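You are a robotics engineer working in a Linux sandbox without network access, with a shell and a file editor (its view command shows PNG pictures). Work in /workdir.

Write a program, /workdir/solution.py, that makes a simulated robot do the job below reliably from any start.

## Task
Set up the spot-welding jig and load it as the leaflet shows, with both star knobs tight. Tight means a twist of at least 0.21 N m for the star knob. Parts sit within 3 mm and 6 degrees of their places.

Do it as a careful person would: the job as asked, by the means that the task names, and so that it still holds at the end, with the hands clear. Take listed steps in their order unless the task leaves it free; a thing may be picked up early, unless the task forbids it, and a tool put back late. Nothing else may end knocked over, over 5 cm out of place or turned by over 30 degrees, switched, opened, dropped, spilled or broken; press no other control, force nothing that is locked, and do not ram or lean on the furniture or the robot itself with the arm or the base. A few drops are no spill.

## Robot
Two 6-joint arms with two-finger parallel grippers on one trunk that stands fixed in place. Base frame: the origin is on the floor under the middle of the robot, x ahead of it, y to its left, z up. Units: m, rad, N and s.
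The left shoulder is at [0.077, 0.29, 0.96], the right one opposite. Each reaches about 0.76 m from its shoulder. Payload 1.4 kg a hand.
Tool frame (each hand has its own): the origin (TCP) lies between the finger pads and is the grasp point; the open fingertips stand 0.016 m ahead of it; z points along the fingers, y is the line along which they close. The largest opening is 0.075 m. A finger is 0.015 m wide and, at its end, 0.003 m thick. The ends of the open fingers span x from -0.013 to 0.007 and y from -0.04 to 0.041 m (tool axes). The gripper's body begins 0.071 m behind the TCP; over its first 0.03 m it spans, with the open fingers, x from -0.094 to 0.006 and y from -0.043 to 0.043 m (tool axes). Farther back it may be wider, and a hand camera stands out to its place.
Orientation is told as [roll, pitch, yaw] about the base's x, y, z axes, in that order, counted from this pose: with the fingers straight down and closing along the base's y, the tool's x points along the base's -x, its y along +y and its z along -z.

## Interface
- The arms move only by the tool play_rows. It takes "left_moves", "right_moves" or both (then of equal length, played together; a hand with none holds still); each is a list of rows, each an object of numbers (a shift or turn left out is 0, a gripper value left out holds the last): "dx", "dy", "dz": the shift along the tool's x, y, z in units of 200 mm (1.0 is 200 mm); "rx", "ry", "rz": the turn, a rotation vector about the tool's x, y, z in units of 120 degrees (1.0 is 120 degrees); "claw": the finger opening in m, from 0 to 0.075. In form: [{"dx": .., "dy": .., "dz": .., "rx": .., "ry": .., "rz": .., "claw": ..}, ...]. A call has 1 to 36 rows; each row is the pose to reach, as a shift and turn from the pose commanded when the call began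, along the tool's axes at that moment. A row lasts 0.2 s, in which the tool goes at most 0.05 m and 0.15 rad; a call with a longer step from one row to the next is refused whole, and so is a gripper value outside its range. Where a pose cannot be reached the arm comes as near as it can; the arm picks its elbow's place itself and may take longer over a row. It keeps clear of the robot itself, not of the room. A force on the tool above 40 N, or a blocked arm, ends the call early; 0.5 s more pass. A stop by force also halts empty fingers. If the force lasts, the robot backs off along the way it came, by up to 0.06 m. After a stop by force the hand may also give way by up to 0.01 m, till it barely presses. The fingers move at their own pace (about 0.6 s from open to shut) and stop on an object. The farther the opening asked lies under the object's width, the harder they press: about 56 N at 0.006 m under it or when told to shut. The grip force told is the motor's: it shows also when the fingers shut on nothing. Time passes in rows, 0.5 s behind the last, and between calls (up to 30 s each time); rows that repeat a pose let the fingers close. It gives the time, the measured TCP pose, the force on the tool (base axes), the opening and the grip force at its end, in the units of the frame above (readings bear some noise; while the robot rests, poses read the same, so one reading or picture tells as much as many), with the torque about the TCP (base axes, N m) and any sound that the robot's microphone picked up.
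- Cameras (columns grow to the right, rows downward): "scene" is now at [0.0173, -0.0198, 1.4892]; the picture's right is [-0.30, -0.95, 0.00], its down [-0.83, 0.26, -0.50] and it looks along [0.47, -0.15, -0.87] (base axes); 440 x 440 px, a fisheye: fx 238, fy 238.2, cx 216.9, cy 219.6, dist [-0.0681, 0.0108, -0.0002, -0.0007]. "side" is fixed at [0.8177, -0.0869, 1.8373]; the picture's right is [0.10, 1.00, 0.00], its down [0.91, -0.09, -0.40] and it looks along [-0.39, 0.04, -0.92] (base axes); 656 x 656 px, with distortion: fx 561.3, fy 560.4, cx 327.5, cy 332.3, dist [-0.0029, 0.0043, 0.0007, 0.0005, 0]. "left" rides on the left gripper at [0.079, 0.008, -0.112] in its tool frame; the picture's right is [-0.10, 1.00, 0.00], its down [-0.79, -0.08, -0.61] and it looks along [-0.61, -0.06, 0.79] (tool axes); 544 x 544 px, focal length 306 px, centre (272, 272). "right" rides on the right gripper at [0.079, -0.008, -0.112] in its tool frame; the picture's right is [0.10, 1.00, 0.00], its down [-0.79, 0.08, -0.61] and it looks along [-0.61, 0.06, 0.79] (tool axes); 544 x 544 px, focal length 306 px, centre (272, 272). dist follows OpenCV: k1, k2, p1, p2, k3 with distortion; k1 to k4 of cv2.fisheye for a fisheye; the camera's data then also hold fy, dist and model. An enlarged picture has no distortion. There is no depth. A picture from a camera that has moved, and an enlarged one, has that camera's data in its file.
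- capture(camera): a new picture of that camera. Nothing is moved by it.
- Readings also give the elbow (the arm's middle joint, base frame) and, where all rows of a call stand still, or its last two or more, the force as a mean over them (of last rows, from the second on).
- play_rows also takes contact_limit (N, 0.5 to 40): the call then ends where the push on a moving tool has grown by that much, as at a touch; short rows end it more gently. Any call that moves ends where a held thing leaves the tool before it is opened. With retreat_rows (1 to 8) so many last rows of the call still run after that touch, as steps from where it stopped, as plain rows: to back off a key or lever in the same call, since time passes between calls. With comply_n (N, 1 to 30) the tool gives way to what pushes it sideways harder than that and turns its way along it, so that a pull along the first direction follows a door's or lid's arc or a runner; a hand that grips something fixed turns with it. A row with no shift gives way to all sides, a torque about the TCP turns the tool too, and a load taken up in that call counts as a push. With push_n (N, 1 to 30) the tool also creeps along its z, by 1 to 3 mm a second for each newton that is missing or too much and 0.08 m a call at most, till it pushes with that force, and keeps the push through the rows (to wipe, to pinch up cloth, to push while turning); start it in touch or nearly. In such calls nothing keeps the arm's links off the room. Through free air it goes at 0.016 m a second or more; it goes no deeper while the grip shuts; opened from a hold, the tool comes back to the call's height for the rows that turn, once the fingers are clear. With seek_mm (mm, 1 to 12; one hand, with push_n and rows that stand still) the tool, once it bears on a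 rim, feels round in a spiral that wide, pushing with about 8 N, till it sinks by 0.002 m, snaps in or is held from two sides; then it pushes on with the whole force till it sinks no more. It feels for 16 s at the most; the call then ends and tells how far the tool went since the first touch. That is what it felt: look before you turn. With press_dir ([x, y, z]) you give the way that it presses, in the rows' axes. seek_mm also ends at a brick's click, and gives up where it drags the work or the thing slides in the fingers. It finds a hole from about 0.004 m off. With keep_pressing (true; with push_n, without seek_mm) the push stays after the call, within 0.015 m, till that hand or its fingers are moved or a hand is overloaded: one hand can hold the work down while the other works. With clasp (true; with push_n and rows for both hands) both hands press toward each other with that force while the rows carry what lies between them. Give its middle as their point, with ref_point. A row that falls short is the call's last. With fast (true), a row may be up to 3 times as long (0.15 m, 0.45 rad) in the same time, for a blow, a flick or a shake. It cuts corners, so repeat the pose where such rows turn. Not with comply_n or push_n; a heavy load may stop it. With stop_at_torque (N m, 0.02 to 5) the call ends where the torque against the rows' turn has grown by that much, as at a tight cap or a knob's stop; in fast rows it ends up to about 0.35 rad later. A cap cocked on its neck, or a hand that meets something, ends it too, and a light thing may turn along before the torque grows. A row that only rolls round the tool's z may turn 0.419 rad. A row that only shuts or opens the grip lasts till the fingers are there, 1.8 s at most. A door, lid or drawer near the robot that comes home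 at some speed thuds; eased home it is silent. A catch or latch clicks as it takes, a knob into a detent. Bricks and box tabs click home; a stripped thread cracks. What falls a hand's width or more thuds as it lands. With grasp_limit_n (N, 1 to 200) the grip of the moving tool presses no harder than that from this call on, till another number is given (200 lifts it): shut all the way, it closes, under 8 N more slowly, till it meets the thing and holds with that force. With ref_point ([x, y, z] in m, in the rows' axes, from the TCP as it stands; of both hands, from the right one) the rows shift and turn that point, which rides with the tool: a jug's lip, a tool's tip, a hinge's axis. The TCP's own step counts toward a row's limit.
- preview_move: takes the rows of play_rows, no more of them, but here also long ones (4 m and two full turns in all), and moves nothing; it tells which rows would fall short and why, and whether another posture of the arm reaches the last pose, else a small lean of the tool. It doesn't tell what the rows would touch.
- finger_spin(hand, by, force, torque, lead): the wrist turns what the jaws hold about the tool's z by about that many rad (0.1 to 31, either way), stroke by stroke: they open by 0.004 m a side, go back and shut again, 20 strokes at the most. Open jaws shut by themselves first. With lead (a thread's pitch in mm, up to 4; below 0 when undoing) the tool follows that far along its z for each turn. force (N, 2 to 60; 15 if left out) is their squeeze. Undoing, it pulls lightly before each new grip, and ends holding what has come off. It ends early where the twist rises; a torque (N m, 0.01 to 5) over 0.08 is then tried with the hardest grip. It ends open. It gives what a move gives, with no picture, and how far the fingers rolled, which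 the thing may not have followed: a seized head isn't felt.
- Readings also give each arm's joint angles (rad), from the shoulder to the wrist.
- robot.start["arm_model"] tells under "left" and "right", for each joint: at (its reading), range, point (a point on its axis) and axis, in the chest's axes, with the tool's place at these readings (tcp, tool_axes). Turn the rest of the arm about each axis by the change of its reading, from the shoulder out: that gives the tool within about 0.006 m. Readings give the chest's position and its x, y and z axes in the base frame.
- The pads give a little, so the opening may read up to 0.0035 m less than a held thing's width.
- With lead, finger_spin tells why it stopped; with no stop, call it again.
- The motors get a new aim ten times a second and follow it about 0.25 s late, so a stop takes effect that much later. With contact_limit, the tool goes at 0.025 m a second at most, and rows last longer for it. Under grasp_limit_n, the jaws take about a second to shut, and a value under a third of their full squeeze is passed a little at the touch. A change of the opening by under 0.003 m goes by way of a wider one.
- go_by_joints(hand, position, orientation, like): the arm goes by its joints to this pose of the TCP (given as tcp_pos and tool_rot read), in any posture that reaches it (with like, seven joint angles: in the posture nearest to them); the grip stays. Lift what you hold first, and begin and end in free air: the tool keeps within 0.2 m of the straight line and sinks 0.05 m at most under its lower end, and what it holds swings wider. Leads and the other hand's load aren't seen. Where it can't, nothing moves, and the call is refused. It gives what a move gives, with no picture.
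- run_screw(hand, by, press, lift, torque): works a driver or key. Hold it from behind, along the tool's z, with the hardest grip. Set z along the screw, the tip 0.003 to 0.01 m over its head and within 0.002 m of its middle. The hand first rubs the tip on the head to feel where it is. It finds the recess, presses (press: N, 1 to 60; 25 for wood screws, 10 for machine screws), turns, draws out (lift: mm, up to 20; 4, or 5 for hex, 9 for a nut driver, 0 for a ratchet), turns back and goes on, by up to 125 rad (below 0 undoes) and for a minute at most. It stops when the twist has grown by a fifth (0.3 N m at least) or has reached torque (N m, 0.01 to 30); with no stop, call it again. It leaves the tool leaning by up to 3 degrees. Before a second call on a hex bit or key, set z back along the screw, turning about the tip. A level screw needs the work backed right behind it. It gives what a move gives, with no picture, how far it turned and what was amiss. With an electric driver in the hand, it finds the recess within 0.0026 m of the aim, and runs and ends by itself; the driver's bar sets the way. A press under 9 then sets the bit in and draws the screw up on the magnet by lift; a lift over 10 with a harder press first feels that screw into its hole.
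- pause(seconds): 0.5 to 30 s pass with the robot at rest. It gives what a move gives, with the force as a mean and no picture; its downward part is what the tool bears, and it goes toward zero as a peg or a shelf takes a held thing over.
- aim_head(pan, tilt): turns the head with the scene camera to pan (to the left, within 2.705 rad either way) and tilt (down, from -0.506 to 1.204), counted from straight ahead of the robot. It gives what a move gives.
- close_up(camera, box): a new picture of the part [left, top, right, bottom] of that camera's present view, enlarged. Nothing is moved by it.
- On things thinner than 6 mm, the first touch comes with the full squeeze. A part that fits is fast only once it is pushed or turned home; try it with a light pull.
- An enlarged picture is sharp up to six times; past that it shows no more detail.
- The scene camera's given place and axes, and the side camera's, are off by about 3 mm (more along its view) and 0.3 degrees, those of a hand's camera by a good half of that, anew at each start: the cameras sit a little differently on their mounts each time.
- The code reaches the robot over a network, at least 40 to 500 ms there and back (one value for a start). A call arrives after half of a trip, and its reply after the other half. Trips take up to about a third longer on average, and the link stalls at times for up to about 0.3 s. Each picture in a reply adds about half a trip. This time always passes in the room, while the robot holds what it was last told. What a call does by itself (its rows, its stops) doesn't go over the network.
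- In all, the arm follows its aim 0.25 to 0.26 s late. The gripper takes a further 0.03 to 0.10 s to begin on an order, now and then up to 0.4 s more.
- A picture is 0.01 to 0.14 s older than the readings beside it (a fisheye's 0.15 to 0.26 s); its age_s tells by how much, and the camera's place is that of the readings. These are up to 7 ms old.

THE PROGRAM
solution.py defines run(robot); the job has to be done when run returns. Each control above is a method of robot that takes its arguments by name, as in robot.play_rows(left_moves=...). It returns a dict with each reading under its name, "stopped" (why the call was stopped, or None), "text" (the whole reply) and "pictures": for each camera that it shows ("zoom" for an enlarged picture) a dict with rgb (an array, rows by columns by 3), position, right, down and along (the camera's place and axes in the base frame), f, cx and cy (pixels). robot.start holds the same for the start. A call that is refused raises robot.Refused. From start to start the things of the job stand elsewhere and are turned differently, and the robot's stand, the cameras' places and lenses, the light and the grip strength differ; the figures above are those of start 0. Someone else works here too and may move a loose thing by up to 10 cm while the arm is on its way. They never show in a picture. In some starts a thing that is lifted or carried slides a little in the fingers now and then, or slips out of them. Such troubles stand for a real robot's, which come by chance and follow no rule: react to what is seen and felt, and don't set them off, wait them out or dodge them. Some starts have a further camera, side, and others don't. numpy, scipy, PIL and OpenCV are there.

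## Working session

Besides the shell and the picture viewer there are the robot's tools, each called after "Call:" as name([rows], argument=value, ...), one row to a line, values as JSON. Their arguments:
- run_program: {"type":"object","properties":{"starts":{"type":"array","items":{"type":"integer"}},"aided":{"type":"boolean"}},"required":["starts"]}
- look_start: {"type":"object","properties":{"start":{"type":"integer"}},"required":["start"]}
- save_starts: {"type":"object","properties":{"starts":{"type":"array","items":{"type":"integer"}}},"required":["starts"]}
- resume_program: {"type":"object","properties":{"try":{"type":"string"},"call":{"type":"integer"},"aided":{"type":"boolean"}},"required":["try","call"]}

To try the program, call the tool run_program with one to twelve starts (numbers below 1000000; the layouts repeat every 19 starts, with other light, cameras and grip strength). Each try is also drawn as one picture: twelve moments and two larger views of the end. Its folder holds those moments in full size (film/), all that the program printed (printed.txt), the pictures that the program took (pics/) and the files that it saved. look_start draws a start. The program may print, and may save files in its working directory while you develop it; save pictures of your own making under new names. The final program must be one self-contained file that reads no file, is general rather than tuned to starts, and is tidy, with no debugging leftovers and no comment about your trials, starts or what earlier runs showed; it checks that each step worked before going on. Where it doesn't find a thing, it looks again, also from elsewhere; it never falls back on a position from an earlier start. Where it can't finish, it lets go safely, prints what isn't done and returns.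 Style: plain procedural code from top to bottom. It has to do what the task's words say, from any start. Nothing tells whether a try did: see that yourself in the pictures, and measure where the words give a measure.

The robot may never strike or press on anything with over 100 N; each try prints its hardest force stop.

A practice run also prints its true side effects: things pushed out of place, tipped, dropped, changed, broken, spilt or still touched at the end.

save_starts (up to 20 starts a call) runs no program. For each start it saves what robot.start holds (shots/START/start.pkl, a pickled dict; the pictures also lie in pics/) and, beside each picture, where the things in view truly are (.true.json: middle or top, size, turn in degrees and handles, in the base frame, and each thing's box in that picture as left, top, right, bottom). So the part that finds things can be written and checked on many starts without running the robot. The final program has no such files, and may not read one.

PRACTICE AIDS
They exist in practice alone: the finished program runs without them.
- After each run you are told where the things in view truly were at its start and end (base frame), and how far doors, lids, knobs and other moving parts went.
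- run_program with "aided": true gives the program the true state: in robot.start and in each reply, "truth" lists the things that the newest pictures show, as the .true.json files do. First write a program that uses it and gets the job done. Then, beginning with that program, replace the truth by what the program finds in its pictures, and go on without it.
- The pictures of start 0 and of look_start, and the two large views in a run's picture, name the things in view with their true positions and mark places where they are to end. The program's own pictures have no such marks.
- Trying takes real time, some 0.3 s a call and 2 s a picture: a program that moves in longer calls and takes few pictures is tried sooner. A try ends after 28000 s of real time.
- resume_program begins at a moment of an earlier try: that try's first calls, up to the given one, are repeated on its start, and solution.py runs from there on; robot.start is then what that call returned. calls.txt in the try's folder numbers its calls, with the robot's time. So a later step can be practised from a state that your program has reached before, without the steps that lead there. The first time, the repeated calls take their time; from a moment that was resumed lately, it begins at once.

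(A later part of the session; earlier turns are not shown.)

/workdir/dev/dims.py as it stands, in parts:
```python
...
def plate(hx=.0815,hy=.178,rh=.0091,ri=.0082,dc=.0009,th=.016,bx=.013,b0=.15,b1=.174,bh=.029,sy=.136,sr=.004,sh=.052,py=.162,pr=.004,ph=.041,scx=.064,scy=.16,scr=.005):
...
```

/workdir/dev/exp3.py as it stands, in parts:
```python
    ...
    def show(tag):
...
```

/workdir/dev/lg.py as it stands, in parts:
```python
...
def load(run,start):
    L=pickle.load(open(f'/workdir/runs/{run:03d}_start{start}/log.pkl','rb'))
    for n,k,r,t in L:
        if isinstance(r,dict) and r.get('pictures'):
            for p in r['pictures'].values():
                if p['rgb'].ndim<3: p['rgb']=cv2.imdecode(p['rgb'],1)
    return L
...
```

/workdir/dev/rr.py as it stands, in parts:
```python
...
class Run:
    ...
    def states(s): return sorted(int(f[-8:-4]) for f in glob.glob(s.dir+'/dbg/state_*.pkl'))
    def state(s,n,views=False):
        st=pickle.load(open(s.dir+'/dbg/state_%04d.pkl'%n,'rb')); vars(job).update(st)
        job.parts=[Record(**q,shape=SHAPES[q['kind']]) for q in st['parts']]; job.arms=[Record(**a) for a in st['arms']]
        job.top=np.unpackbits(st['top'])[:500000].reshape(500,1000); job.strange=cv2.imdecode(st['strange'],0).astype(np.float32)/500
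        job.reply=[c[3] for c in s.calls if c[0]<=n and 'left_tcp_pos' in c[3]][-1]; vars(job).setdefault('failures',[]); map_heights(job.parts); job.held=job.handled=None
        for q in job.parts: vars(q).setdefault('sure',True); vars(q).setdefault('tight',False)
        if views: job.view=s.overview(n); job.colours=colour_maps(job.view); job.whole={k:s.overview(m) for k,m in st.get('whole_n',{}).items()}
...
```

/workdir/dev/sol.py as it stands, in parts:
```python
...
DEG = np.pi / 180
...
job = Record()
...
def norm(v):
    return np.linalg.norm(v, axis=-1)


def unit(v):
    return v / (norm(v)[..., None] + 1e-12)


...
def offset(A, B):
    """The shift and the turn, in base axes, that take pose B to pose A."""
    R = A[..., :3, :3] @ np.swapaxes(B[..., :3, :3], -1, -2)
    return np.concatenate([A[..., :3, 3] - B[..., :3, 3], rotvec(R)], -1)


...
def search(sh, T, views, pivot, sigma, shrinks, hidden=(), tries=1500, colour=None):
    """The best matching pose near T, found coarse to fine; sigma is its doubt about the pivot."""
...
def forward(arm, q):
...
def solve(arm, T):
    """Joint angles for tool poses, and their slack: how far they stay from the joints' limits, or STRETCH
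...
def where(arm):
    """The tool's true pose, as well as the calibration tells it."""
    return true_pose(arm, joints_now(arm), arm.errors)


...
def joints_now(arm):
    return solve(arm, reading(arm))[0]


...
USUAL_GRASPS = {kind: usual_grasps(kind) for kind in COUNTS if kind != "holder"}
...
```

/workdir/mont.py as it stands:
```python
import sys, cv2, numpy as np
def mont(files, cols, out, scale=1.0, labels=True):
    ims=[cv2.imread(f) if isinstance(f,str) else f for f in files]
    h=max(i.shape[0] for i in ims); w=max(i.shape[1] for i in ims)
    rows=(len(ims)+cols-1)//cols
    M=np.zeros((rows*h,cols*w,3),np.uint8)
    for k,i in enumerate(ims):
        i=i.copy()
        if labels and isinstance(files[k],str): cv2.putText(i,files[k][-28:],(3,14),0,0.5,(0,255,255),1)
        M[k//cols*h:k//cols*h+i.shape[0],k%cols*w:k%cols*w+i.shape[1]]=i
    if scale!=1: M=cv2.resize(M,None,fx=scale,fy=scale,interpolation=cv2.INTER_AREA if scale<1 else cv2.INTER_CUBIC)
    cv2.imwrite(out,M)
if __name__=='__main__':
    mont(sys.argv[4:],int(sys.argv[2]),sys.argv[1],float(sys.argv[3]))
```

```bash
cd /workdir && cat > dev/show.sh <<'E'
#!/bin/bash
# show.sh RUN START FROM TO
awk -v a=$3 -v b=$4 '$1>=a && $1<=b' /workdir/runs/$(printf %03d $1)_start$2/log.txt | grep -v "go_by_joints\|stroke True" | sed -e 's/; the commanded pose is now the measured one//; s/  */ /g; s/ real [0-9]*$//; s/play_rows stopped //; s/^ *\([0-9]*\) [0-9]*/\1/' | cut -c1-${5:-130}
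E
chmod +x dev/show.sh; echo 30; dev/show.sh 18 30 76 88; dev/show.sh 18 30 204 238; dev/show.sh 18 30 283 301; echo 33; dev/show.sh 18 33 183 235
```

```text
30
76 settle [ 0.2 -0.8 4.2 -0.4 -0.4 -0. ] sag [ 1. -9. -6. -2. 1. 1.]
77 inhand [ 0. 0. -0. 0. 0. -0.] share 0.94 n 106
77 jig left [-0.8 -1.1 -0. 0.1 0. -0. ] share 0.87 n 510
80 settle [ 0.5 -1.6 1.2 -0.3 -0.1 -0.1] sag [-1. -9. -2. -7. 2. 1.]
82 NOTE play_rows ['the left tool went since the first touch: [0.0003, 0.0006, 0.0001]']
82 home True [ 2.2 2.1 -0.8 -1.4 -0.2 -0.3] F [-6.9, 3.3, 8.1]
84 STOP in row 1 (left hand): the force on the tool passed its limit at 40 N (the readings are from after the stop)
84 fingers 38 -> 34.5 0.0
86 look gold [0.9 0.4 0.3 0.1 0.2 0. ] share 0.96 n 128 slack 0.31
86 RESULT True 
210 survey lack [] 
210 HOP black left [0.33 0.14 0.77] yaw-92 p-30 s0 -> left [ 0.45 -0.1 0.79] yaw0 p60 s0 seat cost 8.7 w 25
213 look black [-0.3 2.1 -0.3 -0. 0. -0.7] share 0.99 n 114 slack 0.34
215 settle [-1. 1.2 0.9 0.5 -0.1 -0. ] sag [ 1. 0. -2. -2. -3. -2.]
216 fingers 0 -> 24.3 56.2
217 rise True sag [ -1. -7. -12. 27. 6. 2.]
218 inhand [-0. -0.5 1. 0. -0.7 0. ] share 0.94 n 95
221 settle [ -6.1 5.9 -12. 2. 2. -0. ] sag [ 0. -15. -14. -22. 14. 2.]
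222 inhand [-1.6 0.1 2.4 -0.1 -4.4 0.2] share 0.94 n 95
222 jig left [-0.1 -0. 0.5 -0.1 -0.1 0. ] share 0.89 n 554
224 settle [-2. 1.6 -2.2 0.5 0.3 0. ] sag [ 1. -17. -13. -39. 15. 3.]
225 inhand [ 0. 0. 0. -0. -0.1 0. ] share 0.94 n 98
225 jig left [-0.2 -0.2 0.6 -0.1 -0.1 -0. ] share 0.89 n 599
227 settle [ 0. 0.2 -0.8 0.2 0.2 0. ] sag [ -0. -19. -12. -40. 15. 1.]
228 home True [ 0.8 0. 0.2 -0.1 -0.3 0.2] F [0.4, -0.8, -1.6]
230 fingers 38 -> 38.7 0.0
232 look black [ 0.6 2.1 0.9 0.1 -0. -0. ] share 0.86 n 108 slack 0.55
232 RESULT True 
238 survey lack [] str?0.74
238 HOP panel right [ 0.36 -0.34 0.77] yaw-14 p20 s0 -> right [ 0.46 -0. 0.81] yaw0 p20 s0 seat cost 2.8 w 26
283 survey lack [] str?0.74
283 HOP channel right [ 0.67 -0.4 0.77] yaw-100 p27 s28 -> right [0.48 0.03 0.82] yaw0 p27 s0 seat cost 6.7 w 1
286 look channel [ 0.8 -3.3 1.7 -1.1 -0. -0.7] share 0.97 n 153 slack 0.11
288 settle [ 1.3 0.1 3.9 0.2 -0.3 0. ] sag [ 0. 3. 2. -2. -2. 0.]
289 fingers 0 -> 0.4 54.4
290 rise True sag [ 2. -12. -1. -15. -2. -0.]
291 inhand [ 2.1 -1.2 3.2 -0. -0.3 0.1] share 0.97 n 153
294 settle [ 2. 0.7 1.6 0.3 -0.4 -0.2] sag [ 1. -9. 3. -11. -1. 1.]
295 inhand [-0. 0. 0.2 -0.2 0. 0.1] share 0.94 n 153
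295 jig right [-0.1 0.3 -0.4 0.1 0.1 0. ] share 0.90 n 116
296 settle [ 0.7 0.2 0.6 -0.1 -0. -0.1] sag [ 2. -10. 8. -14. -1. 1.]
297 home True [ 1.1 0.2 0.2 -0.1 -0.4 -0.2] F [-0.5, -0.5, 1.2]
299 fingers 14 -> 14.7 0.1
301 look channel [ 5.3 -1.1 -2.4 -0.1 -0.1 0. ] share 1.00 n 75 slack 0.14
301 RESULT False 
33
183 look copper [-0.7 0.6 -0.4 -0.1 0. -0. ] share 0.95 n 132 slack 0.51
185 fingers 0 -> 23.9 57.0
186 rise True sag [ -2. -11. -8. -15. 2. 4.]
187 inhand [-0.2 0.6 1.6 0.1 0.9 -0.2] share 0.83 n 112
189 settle [-1.5 0.2 -0.6 -0. 0.3 -0. ] sag [ -1. -9. -12. -14. 3. 2.]
190 inhand [-0.1 0. 0.5 0.1 0.4 -0.1] share 0.80 n 114
190 jig left [-0.3 -0.9 0.1 0.1 0.1 -0.1] share 0.88 n 728
193 settle [-1.4 0.8 -2. 0.4 0.4 0.1] sag [ -0. -9. -8. -24. 3. -1.]
195 NOTE play_rows ['the left tool went since the first touch: [0.0042, -0.0014, -0.0073]', 'stopped in row 2 (left hand): it sank
195 STOP in row 2 (left hand): it sank and bears again, or is held from two sides
195 home False [ 5.6 -2.6 3.3 -5.3 -6.4 1.7] F [0.3, -0.7, 0.3]
196 rise True sag [ -1. -21. -7. -25. 5. -0.]
200 settle [ 0.2 -0.2 3.4 -0.2 -0.2 0.2] sag [ -1. -9. -8. -24. 5. 1.]
201 inhand [ 3.4 0.3 -8.1 -0.2 11.7 0.4] share 0.94 n 111
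201 jig left [-0.1 -1. -0.3 0.1 0.1 -0.1] share 0.88 n 710
202 settle [-1.6 1.1 -2.5 0.7 0.5 -0.3] sag [ -1. -9. -8. -31. 7. 3.]
203 inhand [ 1.2 0.2 -1.4 0. 0.4 -0.1] share 0.88 n 111
203 jig left [-0.5 -1. -0.2 0. -0.1 -0. ] share 0.86 n 683
206 settle [-1.4 0.2 -2. 0.1 0.4 0.1] sag [ -1. -7. -14. -36. 8. 2.]
208 NOTE play_rows ['the left tool went since the first touch: [0.0034, 0.0006, -0.005]', 'stopped in row 2 (left hand): it sank a
208 STOP in row 2 (left hand): it sank and bears again, or is held from two sides
208 home False [ 9.6 -3.2 7.3 -3.6 -0.7 1.4] F [0.4, -0.2, 1.9]
209 rise True sag [ -1. -17. -6. -30. 10. 1.]
212 settle [-0.3 1.8 0.7 0.5 0.3 0.2] sag [ -1. -14. -6. -38. 8. 1.]
213 inhand [ 2.5 -0.1 -7.5 0. 8.4 -0.2] share 0.89 n 105
213 jig left [-0.3 -1.2 -0.3 0. -0. -0. ] share 0.83 n 690
214 settle [-0.3 1.9 1.7 0.2 -0. -0. ] sag [ -2. -9. -13. -37. 8. 3.]
215 inhand [-0.9 -0.1 -0.3 0. 5.8 0.1] share 0.99 n 98
215 jig left [-0.4 -1.2 -0.8 -0. -0. 0. ] share 0.76 n 548
217 settle [ 2.7 -2.8 15.1 -0.7 -1.1 0.4] sag [ -1. 12. -8. -40. -2. 9.]
218 inhand [-0. -0. 0. 0. 0.1 -0. ] share 1.00 n 98
218 jig left [-0.7 -1.9 -1.6 0. 0.1 -0.2] share 0.73 n 480
221 settle [ 3.8 -6.9 28.5 -2.1 -2.3 -0.3] sag [ 2. 40. 2. -24. -3. 26.]
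223 NOTE play_rows ['the left tool went since the first touch: [0.0057, 0.011, 0.0004]']
223 home False [ 8.4 -6.6 53. -5. -3.9 4.4] F [1.2, 2.3, 8.7]
224 rise True sag [-3. -8. 3. 24. -1. 3.]
226 NOTE set aside
229 settle [-3.7 0.2 -0.4 0. 0.7 0. ] sag [ 0. -6. -2. 12. 5. -1.]
230 inhand [ 3.1 0.2 2.2 -0.1 -0.4 0.5] share 0.74 n 101
231 settle [-1.7 0.7 -0.2 -0.4 0.5 0.1] sag [-2. -5. -3. 9. 10. 1.]
232 home True [-2.2 -0.6 -0.1 0.1 0.4 0.2] F [-0.9, -0.1, 2.4]
234 fingers 38 -> 38.5 0.1
235 RESULT False 
```

```bash
cd /workdir/dev && cat > t23.py <<'E'
from rr import *
import re
rows=[];seeks=[]
for run,starts in ((15,(22,24,26,27,29)),(18,(19,20,23,30,31,33,36,37))):
  for s in starts:
    R=Run(run,s); L=open(R.dir+'/log.txt').read().split('\n'); R.state(R.states()[-1]); last=None
    for l in L:
        m=re.search(r'HOP (\w+) (left|right)',l)
        if m: kind=m.group(1); arm=job.arms[m.group(2)=='right']; hop=l; last=None
        m=re.search(r'settle \[(.*?)\] sag \[(.*?)\]',l)
        if m: last=(int(l.split()[0]),np.array(m.group(1).split(),float),np.array(m.group(2).split(),float))
        isfree='fingers 0 ->' in l and last
        if (' home ' in l or isfree) and last:
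            n,miss,sag=last; job.reply=R.by[n][3]; q=joints_now(arm); last=None
            J=offset(forward(arm,q+np.eye(6)*1e-4),forward(arm,q))/1e-4
            if norm(miss[:3])<4: rows.append((s,'none' if isfree else kind,sag-0.5*np.linalg.solve(J.T,miss*np.r_[[1]*3,[17.45]*3]),J[:,2],arm.name))
            n=int(l.split()[0])
            if 'push_n' in R.by[n][2] and kind!='knob':
                d=np.array(R.by[n-1][3][arm.name+'_tcp_pos'])-R.by[n][3][arm.name+'_tcp_pos']; h=np.array(re.search(r'\[(.*?)\]',l).group(1).split(),float)
                print(run,s,n,kind,re.search(r'p(-?\d+) s',hop.split('->')[1]).group(0),'settle',miss[:3],'before',(h[:3]+d*1000).round(1),'after',h,'%.0fs'%(R.by[n][3]['time']-R.by[n-1][3]['time']))
pickle.dump(rows,open('../v/sag.pkl','wb'))
for kind in ['none']+list(USUAL_GRASPS):
    r=[x for x in rows if x[1]==kind]; S=np.array([x[2] for x in r]); J=np.array([x[3] for x in r])
    k=(S*J).sum(0)/((J*J).sum(0)+1e-9); print(kind,len(r),'slope',k[1:5].round(),'std',S.std(0).round(1),'resid',np.sqrt(((S-k*J)**2).mean(0)).round(1))
E
python3 t23.py
```

```text
15 24 36 gold p0 s settle [ 0.1  0.8 -0.6] before [-1.5 -1.7 12.3] after [ 0.6  3.  11.8 -5.1  0.7 -0.1] 17s
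15 26 59 gold p0 s settle [ 0.3  0.4 -0.5] before [-1.7  0.9 13.5] after [ 0.4  0.2  0.4  0.6 -0.4  0.3] 2s
15 27 182 black p20 s settle [-1.2  0.3 -2.8] before [-1.4 -0.1 12.4] after [ 1.  -0.5 -0.7  0.1  0.   0.2] 2s
15 27 209 black p50 s settle [ 0.1  0.3 -1.8] before [ 2.  -0.  10.2] after [ 0.4  0.3  4.7 -0.8 -3.   1.6] 6s
15 29 152 copper p0 s settle [-1.3  0.4 -0.2] before [-2.1  0.6 13.3] after [ 0.4  2.2 -0.1 -0.2  0.1 -0.4] 8s
18 23 196 black p0 s settle [ 0.9 -0.5  1.1] before [-0.5 -0.2  9.1] after [-1.2  3.4 -3.2 -1.7 -1.6  0.8] 17s
18 30 82 gold p20 s settle [ 0.5 -1.6  1.2] before [ 0.1 -0.1  4.4] after [ 2.2  2.1 -0.8 -1.4 -0.2 -0.3] 18s
18 30 108 gold p40 s settle [-0.7 -0.1 -0.5] before [ 0.4 -0.3 11.4] after [-1.1 -0.1  0.2  0.5 -1.   0.8] 11s
18 30 199 black p0 s settle [ 0.3  0.4 -0.9] before [-0.2 -0.3 12.2] after [ 0.1  1.3  0.3 -0.3  0.2  0.6] 3s
18 31 127 gold p50 s settle [ 0.1 -0.2  1.3] before [1.2 1.  9.7] after [-0.7  0.4  0.9  0.1 -2.8  1. ] 7s
18 33 195 copper p53 s settle [-1.4  0.8 -2. ] before [ 1.4 -0.3 11.1] after [ 5.6 -2.6  3.3 -5.3 -6.4  1.7] 6s
18 33 208 copper p53 s settle [-1.4  0.2 -2. ] before [ 3.2 -2.2 12. ] after [ 9.6 -3.2  7.3 -3.6 -0.7  1.4] 10s
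18 33 223 copper p53 s settle [ 3.8 -6.9 28.5] before [  5.9 -15.   51. ] after [ 8.4 -6.6 53.  -5.  -3.9  4.4] 4s
18 33 287 copper p53 s settle [0.8 0.3 0.6] before [ 0.3  0.3 10.7] after [-2.4  0.3 -0.1  0.2 -3.7  0. ] 8s
18 33 482 strap p0 s settle [-1.9  0.1 -1.7] before [-2.4 -0.2 20.5] after [ 0.6  1.  -0.1 -0.7  1.3 -0. ] 10s
18 36 233 black p50 s settle [-0.9 -0.5  0.7] before [-0.2 -1.1 10.5] after [-0.4  0.9 -0.6  1.5 -3.6  1.2] 12s
none 104 slope [ -6.  10. -31.   2.] std [1.9 3.8 6.8 5.5 2.7 2.5] resid [1.9 3.5 6.8 5.6 2.7 2.6]
panel 13 slope [ 44.  49. 352. 502.] std [ 2.4  3.5  6.7 19.3  7.4  2.2] resid [2.6 4.1 5.9 8.2 3.1 2. ]
channel 30 slope [  9.  18. 112. 168.] std [2.  3.1 7.6 7.8 6.  2.9] resid [2.3 3.4 7.4 5.9 3.5 3. ]
strap 28 slope [ 20.  24. 166. 181.] std [1.8 3.3 8.2 9.1 9.2 2.7] resid [1.8 3.3 8.1 6.1 3.7 2.6]
gold 55 slope [ 11.  17. 122. 148.] std [1.6 2.9 4.5 9.1 5.4 3. ] resid [1.8 2.9 4.5 4.8 2.9 3. ]
copper 35 slope [ 13.  20. 147. 157.] std [ 1.5  3.   6.  11.3  5.6  2.1] resid [1.6 3.1 5.6 6.  2.7 2.1]
black 30 slope [ 13.  16. 135. 149.] std [ 1.5  4.3  5.6 10.8  6.7  2.6] resid [1.6 4.2 5.5 6.7 3.3 2.7]
knob 26 slope [-0.  9.  1. 15.] std [1.5 2.9 5.2 3.8 2.5 2. ] resid [1.7 2.9 5.1 3.8 2.5 2.1]
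```

```bash
cd /workdir/dev && cat > t24.py <<'E'
from rr import *
R=Run(18,30)
for n in range(81,86):
    r=R.by[n][3]; print(n,r.get('left_tcp_pos'),r.get('left_force'),r.get('left_finger_gap'),r.get('left_finger_force'),[t['centre'] for t in r.get('truth',[]) if 'locating' in t['name'] and abs(t['centre'][1])<.07])
for n in range(210,239):
    r=R.by[n][3]; t=[(t['centre'],t['yaw']) for t in r.get('truth',[]) if 'strap' in t['name'] and t['centre'][1]<.04]
    if t: print(n,R.by[n][1],r.get('left_tcp_pos'),t)
rows=pickle.load(open('../v/sag.pkl','rb'))
W=dict(none=0,gold=1.2,copper=1.4,black=1.3,strap=1.6,channel=1.05,panel=3.4,knob=.1); C=np.array([0,.011,.014,.105,.125,0])*1000
res={}
for s,k,S,J,a in rows: res.setdefault((s,a),[]).append(S-C*W[k]*J)
for k,v in res.items():
    if len(v)>10: print(k,len(v),np.mean(v,0).round(),np.std(v,0).round())
E
python3 t24.py
```

```text
81 [0.4177, -0.0413, 0.7808] [0.9, 0.2, 0.7] 0.0239 55.6 [[0.41, -0.05, 0.777], [0.41, 0.05, 0.772]]
82 [0.4198, -0.0391, 0.7756] [-6.9, 3.3, 8.1] 0.0239 56.1 [[0.41, -0.05, 0.772], [0.41, 0.05, 0.772]]
83 [0.4199, -0.0391, 0.7757] [-6.6, 3.1, 8.3] 0.0239 55.5 [[0.41, -0.05, 0.772], [0.41, 0.05, 0.772]]
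84 [0.419, -0.0394, 0.7753] [-0.9, 1.3, 0.0] 0.0345 0.0 [[0.41, -0.05, 0.772], [0.41, 0.05, 0.772]]
85 [0.4201, -0.0397, 0.8139] [1.0, -1.1, -1.3] 0.0345 0.0 [[0.41, -0.05, 0.772], [0.41, 0.05, 0.772]]
210 close_up None [([0.306, -0.065, 0.746], -50.0)]
211 play_rows [0.3988, 0.2103, 0.8423] [([0.306, -0.065, 0.746], -50.0)]
212 play_rows [0.3387, 0.1429, 0.813] [([0.306, -0.065, 0.746], -50.0)]
213 capture None [([0.306, -0.065, 0.746], -50.0)]
214 play_rows [0.3372, 0.147, 0.7702] [([0.306, -0.065, 0.746], -50.0)]
215 play_rows [0.3383, 0.1471, 0.7696] [([0.306, -0.065, 0.746], -50.0)]
216 play_rows [0.3381, 0.1469, 0.7692] [([0.306, -0.065, 0.746], -50.0)]
217 play_rows [0.3382, 0.146, 0.8035] [([0.306, -0.065, 0.746], -50.0)]
218 capture None [([0.306, -0.065, 0.746], -50.0)]
219 play_rows [0.4528, -0.0826, 0.7982] [([0.457, -0.099, 0.859], -52.0), ([0.306, -0.065, 0.746], -50.0)]
220 play_rows [0.4548, -0.0837, 0.7908] [([0.459, -0.098, 0.852], -53.0), ([0.306, -0.065, 0.746], -50.0)]
221 play_rows [0.4574, -0.0848, 0.7915] [([0.462, -0.098, 0.853], -53.0), ([0.306, -0.065, 0.746], -50.0)]
222 capture None [([0.462, -0.098, 0.853], -53.0), ([0.306, -0.065, 0.746], -50.0)]
223 play_rows [0.4609, -0.088, 0.8008] [([0.468, -0.101, 0.861], -30.0), ([0.306, -0.065, 0.746], -50.0)]
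224 play_rows [0.4614, -0.0889, 0.8025] [([0.468, -0.101, 0.864], -28.0), ([0.306, -0.065, 0.746], -50.0)]
225 capture None [([0.468, -0.101, 0.864], -28.0), ([0.306, -0.065, 0.746], -50.0)]
226 play_rows [0.4628, -0.0884, 0.7919] [([0.47, -0.101, 0.853], -27.0), ([0.306, -0.065, 0.746], -50.0)]
227 play_rows [0.4633, -0.0906, 0.7941] [([0.47, -0.103, 0.855], -25.0), ([0.306, -0.065, 0.746], -50.0)]
228 play_rows [0.4641, -0.091, 0.7771] [([0.47, -0.103, 0.838], -24.0), ([0.306, -0.065, 0.746], -50.0)]
229 play_rows [0.4637, -0.0908, 0.7762] [([0.47, -0.103, 0.838], -24.0), ([0.306, -0.065, 0.746], -50.0)]
230 play_rows [0.4642, -0.0904, 0.7765] [([0.569, -0.121, 0.756], 40.0), ([0.306, -0.065, 0.746], -50.0)]
231 play_rows [0.4644, -0.0884, 0.816] [([0.569, -0.121, 0.756], 40.0), ([0.306, -0.065, 0.746], -50.0)]
232 capture None [([0.569, -0.121, 0.756], 40.0), ([0.306, -0.065, 0.746], -50.0)]
233 play_rows [0.2413, 0.5758, 0.9994] [([0.569, -0.121, 0.756], 40.0), ([0.306, -0.065, 0.746], -50.0)]
234 play_rows [0.0909, 0.4983, 0.9852] [([0.569, -0.121, 0.756], 40.0), ([0.306, -0.065, 0.746], -50.0)]
235 close_up None [([0.569, -0.121, 0.756], 40.0), ([0.306, -0.065, 0.746], -50.0)]
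236 close_up None [([0.569, -0.121, 0.756], 40.0), ([0.306, -0.065, 0.746], -50.0)]
237 close_up None [([0.569, -0.121, 0.756], 40.0), ([0.306, -0.065, 0.746], -50.0)]
238 close_up None [([0.569, -0.121, 0.756], 40.0), ([0.306, -0.065, 0.746], -50.0)]
(22, 'left') 15 [-1.  1.  1.  1. -2. -0.] [1. 3. 4. 3. 3. 3.]
(24, 'left') 23 [-0.  2. -0.  3. -0.  0.] [1. 3. 4. 4. 3. 2.]
(26, 'left') 22 [-0.  2.  1. -0.  0.  0.] [1. 4. 4. 5. 3. 2.]
(27, 'left') 15 [-2. -1.  2. -0.  1.  1.] [2. 2. 2. 3. 3. 2.]
(29, 'left') 26 [-0. -0.  1. -1. -0.  0.] [2. 4. 6. 5. 3. 3.]
(19, 'left') 14 [ 0.  5. -5.  4. -1. -1.] [1. 2. 5. 4. 3. 1.]
(19, 'right') 13 [-0.  1.  0.  1.  0.  1.] [1. 3. 4. 4. 2. 2.]
(20, 'left') 23 [-1.  2. -2.  3.  1.  0.] [1. 3. 4. 4. 4. 3.]
(23, 'left') 16 [-0.  2. -2.  5.  0.  1.] [1. 2. 4. 4. 3. 2.]
(30, 'left') 15 [ 0.  1. -2. -1. -0.  1.] [1. 5. 7. 9. 3. 3.]
(31, 'left') 25 [-0. -1.  1.  0.  0. -0.] [1. 4. 3. 4. 3. 2.]
(33, 'right') 12 [ 0.  2. -2.  1. -0. -1.] [1. 2. 6. 5. 3. 3.]
(33, 'left') 14 [-1. -0.  2. -2.  1.  1.] [1. 2. 7. 5. 3. 3.]
(36, 'left') 20 [-0.  3. -9.  7.  0.  1.] [2. 4. 9. 6. 3. 3.]
(37, 'left') 23 [-1. -0.  0. -0. -0. -0.] [1. 3. 5. 5. 2. 1.]
```

```bash
cd /workdir/dev && sed -e 's/J\[:,2\],arm.name))/J[:,2],arm.name,np.linalg.solve(J.T,-np.eye(6)[2]),q,joints_for(arm,where(arm))[1]))/' -e '/^for kind in \[/,$d' -e "s/if 'push_n' in R.by/if 0 and 'push_n' in R.by/" t23.py > t25.py && cat >> t25.py <<'E'
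W=dict(none=0,gold=1.2,copper=1.4,black=1.3,strap=1.6,channel=1.05,panel=3.4,knob=.1); C=np.array([0,.011,.014,.105,.125,0])*1000
rows=[r for r in rows if r[0]!=30]
Rz=np.array([S-C*W[k]*J for s,k,S,J,a,d,q,sl in rows]); D=np.array([r[5] for r in rows]); Q=np.array([r[6] for r in rows]); SL=np.array([r[7] for r in rows])
for j in range(6):
    print(j,[(round(Rz[m,j].mean(),1),round(Rz[m,j].std(),1),m.sum().item()) for m in (D[:,j]<-1,(D[:,j]<0)&(D[:,j]>=-1),(D[:,j]>0)&(D[:,j]<=1),D[:,j]>1) if m.sum()>2])
print(np.corrcoef(Rz.T).round(2))
for lo,hi in((0,.08),(.08,.15),(.15,.3),(.3,2)):
    m=(SL>lo)&(SL<=hi); print(lo,m.sum(),Rz[m].mean(0).round(1),Rz[m].std(0).round(1))
E
python3 t25.py | sed 's/np.float64//g'
```

```text
0 [((-0.8), (2.0), 146), ((-0.6), (1.5), 153)]
1 [((1.4), (4.0), 16), ((1.1), (3.6), 282)]
2 [((-3.5), (5.2), 6), ((-2.2), (6.6), 110), ((-0.8), (5.8), 183)]
3 [((1.8), (5.3), 299)]
4 [((-0.1), (3.1), 146), ((0.1), (3.0), 153)]
5 [((0.4), (2.3), 154), ((0.4), (2.9), 145)]
[[ 1.    0.13  0.   -0.02 -0.17 -0.39]
 [ 0.13  1.   -0.53  0.46  0.03  0.06]
 [ 0.   -0.53  1.   -0.76  0.03 -0.16]
 [-0.02  0.46 -0.76  1.   -0.05  0.13]
 [-0.17  0.03  0.03 -0.05  1.    0.13]
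 [-0.39  0.06 -0.16  0.13  0.13  1.  ]]
0 5 [-1.3  2.6 -7.1  5.2 -1.   1. ] [1.9 5.  5.5 7.1 3.2 0.7]
0.08 31 [-0.8  2.1 -3.9  2.9 -0.2  0.7] [2.1 4.4 9.6 7.2 3.4 3.2]
0.15 76 [-0.7  2.6 -2.9  2.8 -0.6  0.5] [1.4 3.3 6.3 5.3 2.6 2.3]
0.3 187 [-0.7  0.4 -0.2  1.1  0.3  0.3] [1.9 3.2 4.9 4.7 3.  2.6]
```

```bash
cd /workdir/dev && cat > t26.py <<'E'
from rr import *
import re
out={}
NAME=dict(gold='locating',copper='backing',black='rest',knob='knob',strap='strap')
for run,starts in ((15,(22,24,26,27,29)),(18,(19,20,23,30,31,33,36,37))):
  for s in starts:
    R=Run(run,s); L=open(R.dir+'/log.txt').read().split('\n'); R.state(R.states()[-1]); last=None
    for l in L:
        m=re.search(r'HOP (\w+) (left|right)',l)
        if m: kind=m.group(1); arm=job.arms[m.group(2)=='right']; hop=l; last=None
        m=re.search(r'settle \[(.*?)\] sag \[(.*?)\]',l)
        if m: last=(int(l.split()[0]),np.array(m.group(1).split(),float))
        if ' home ' in l and last and kind in NAME and kind!='strap' and ('seat' in hop or 'final True' in hop):
            n,miss=last; job.reply=r=R.by[n][3]; T=where(arm); last=None
            t=min([t for t in r['truth'] if NAME[kind] in t['name']],key=lambda t:norm(t['centre']-T[:3,3])); c=np.array(t['centre'])*1000
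            g=np.round((c[:2]-(10,0))/50)*50+(10,0)
            if kind=='knob':
                py=round((job.plate[1,3])*20)*50; g[1]=py+136*np.sign(c[1]-py)
            f=unit(np.cross(T[:3,1],Z))[:2]; f*=np.sign(-f@T[:2,0]); e=c[:2]-g; b=e-miss[:2]; p=np.arctan2(-T[2,0],-T[2,2])/DEG
            if norm(b)<6: out.setdefault('knob' if kind=='knob' else 'post',[]).append((p,b@f,b@(-f[1],f[0]),e@f,c[2]-miss[2]-dict(knob=822.6,gold=790).get(kind,783),'push_n' in R.by[int(l.split()[0])][2],s))
for k,v in out.items():
    v=np.array(v,float)
    for lo,hi in((-40,5),(5,25),(25,42),(42,65)):
        m=(v[:,0]>lo)&(v[:,0]<=hi)
        if m.any(): print(k,lo,hi,m.sum(),'fwd,left,truefwd,z',v[m,1:5].mean(0).round(2),v[m,1:5].std(0).round(2))
    print(v[v[:,5]>0].round(1))
E
python3 t26.py
```

```text
post -40 5 47 fwd,left,truefwd,z [-0.12 -0.08 -0.05 -0.44] [0.76 0.52 0.77 3.95]
post 5 25 12 fwd,left,truefwd,z [-0.89 -0.23 -1.04  0.22] [0.65 0.57 1.15 0.29]
post 25 42 31 fwd,left,truefwd,z [-0.55 -0.06 -0.49  0.19] [0.57 0.39 0.76 0.38]
post 42 65 18 fwd,left,truefwd,z [-0.57 -0.04 -0.81  0.12] [1.24 0.35 1.5  0.65]
[[ 0.7 -0.7 -0.3  0.  -0.4  1.  24. ]
 [ 0.5  0.5 -0.2  0.  -0.5  1.  26. ]
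 [19.6 -1.5 -1.2 -2.4  0.8  1.  27. ]
 [52.7 -3.2 -0.1 -3.2  0.8  1.  27. ]
 [ 0.3  0.4  0.3 -0.   0.2  1.  29. ]
 [ 0.  -0.5 -0.2 -0.7 -0.1  1.  23. ]
 [20.2 -0.1  0.8  1.4 -0.2  1.  30. ]
 [39.5  0.6  0.4  0.   0.5  1.  30. ]
 [ 0.7 -0.5  0.2  0.  -0.1  1.  30. ]
 [51.5 -1.1  0.2 -1.   0.7  1.  31. ]
 [53.7 -2.   0.2 -3.6  1.   1.  33. ]
 [66.2 -0.9  0.4 -2.2  0.   1.  33. ]
 [83.8 -1.9 -2.4  4.9  1.5  1.  33. ]
 [53.2  0.3 -0.2  1.   0.4  1.  33. ]
 [53.3  0.5  0.2 -0.3  1.3  1.  36. ]]
knob -40 5 9 fwd,left,truefwd,z [ 0.62  0.21  0.68 -0.6 ] [0.47 0.4  0.87 0.5 ]
knob 5 25 8 fwd,left,truefwd,z [ 0.35 -0.11  0.34  0.36] [0.6  0.59 0.52 0.45]
knob 25 42 7 fwd,left,truefwd,z [ 0.96 -0.22  0.8  -0.51] [1.2  0.43 1.67 0.5 ]
knob 42 65 2 fwd,left,truefwd,z [ 1.13 -0.28  1.06 -0.35] [1.27 0.   1.77 0.35]
[[ 9.5  1.1  0.2  0.   1.   1.  19. ]
 [27.4  2.   0.2  3.6 -0.9  1.  20. ]
 [34.6  2.5  0.2  3.1 -1.1  1.  23. ]
 [44.3  2.4 -0.3  2.8  0.   1.  30. ]
 [ 1.   0.5  0.7  0.9 -1.1  1.  31. ]]
```

```bash
cd /workdir; ls; wc -l src/*
```

```text
build.py
dbg
dev
lst.py
mkres.py
mont.py
old
pics
runs
shots
solution.py
src
start0
v
   90 src/p1_geom.py
  151 src/p2_shapes.py
  184 src/p3_vision.py
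  268 src/p4_arm.py
  271 src/p5_survey.py
  239 src/p6_plan.py
  563 src/p7_act.py
 1766 total
```

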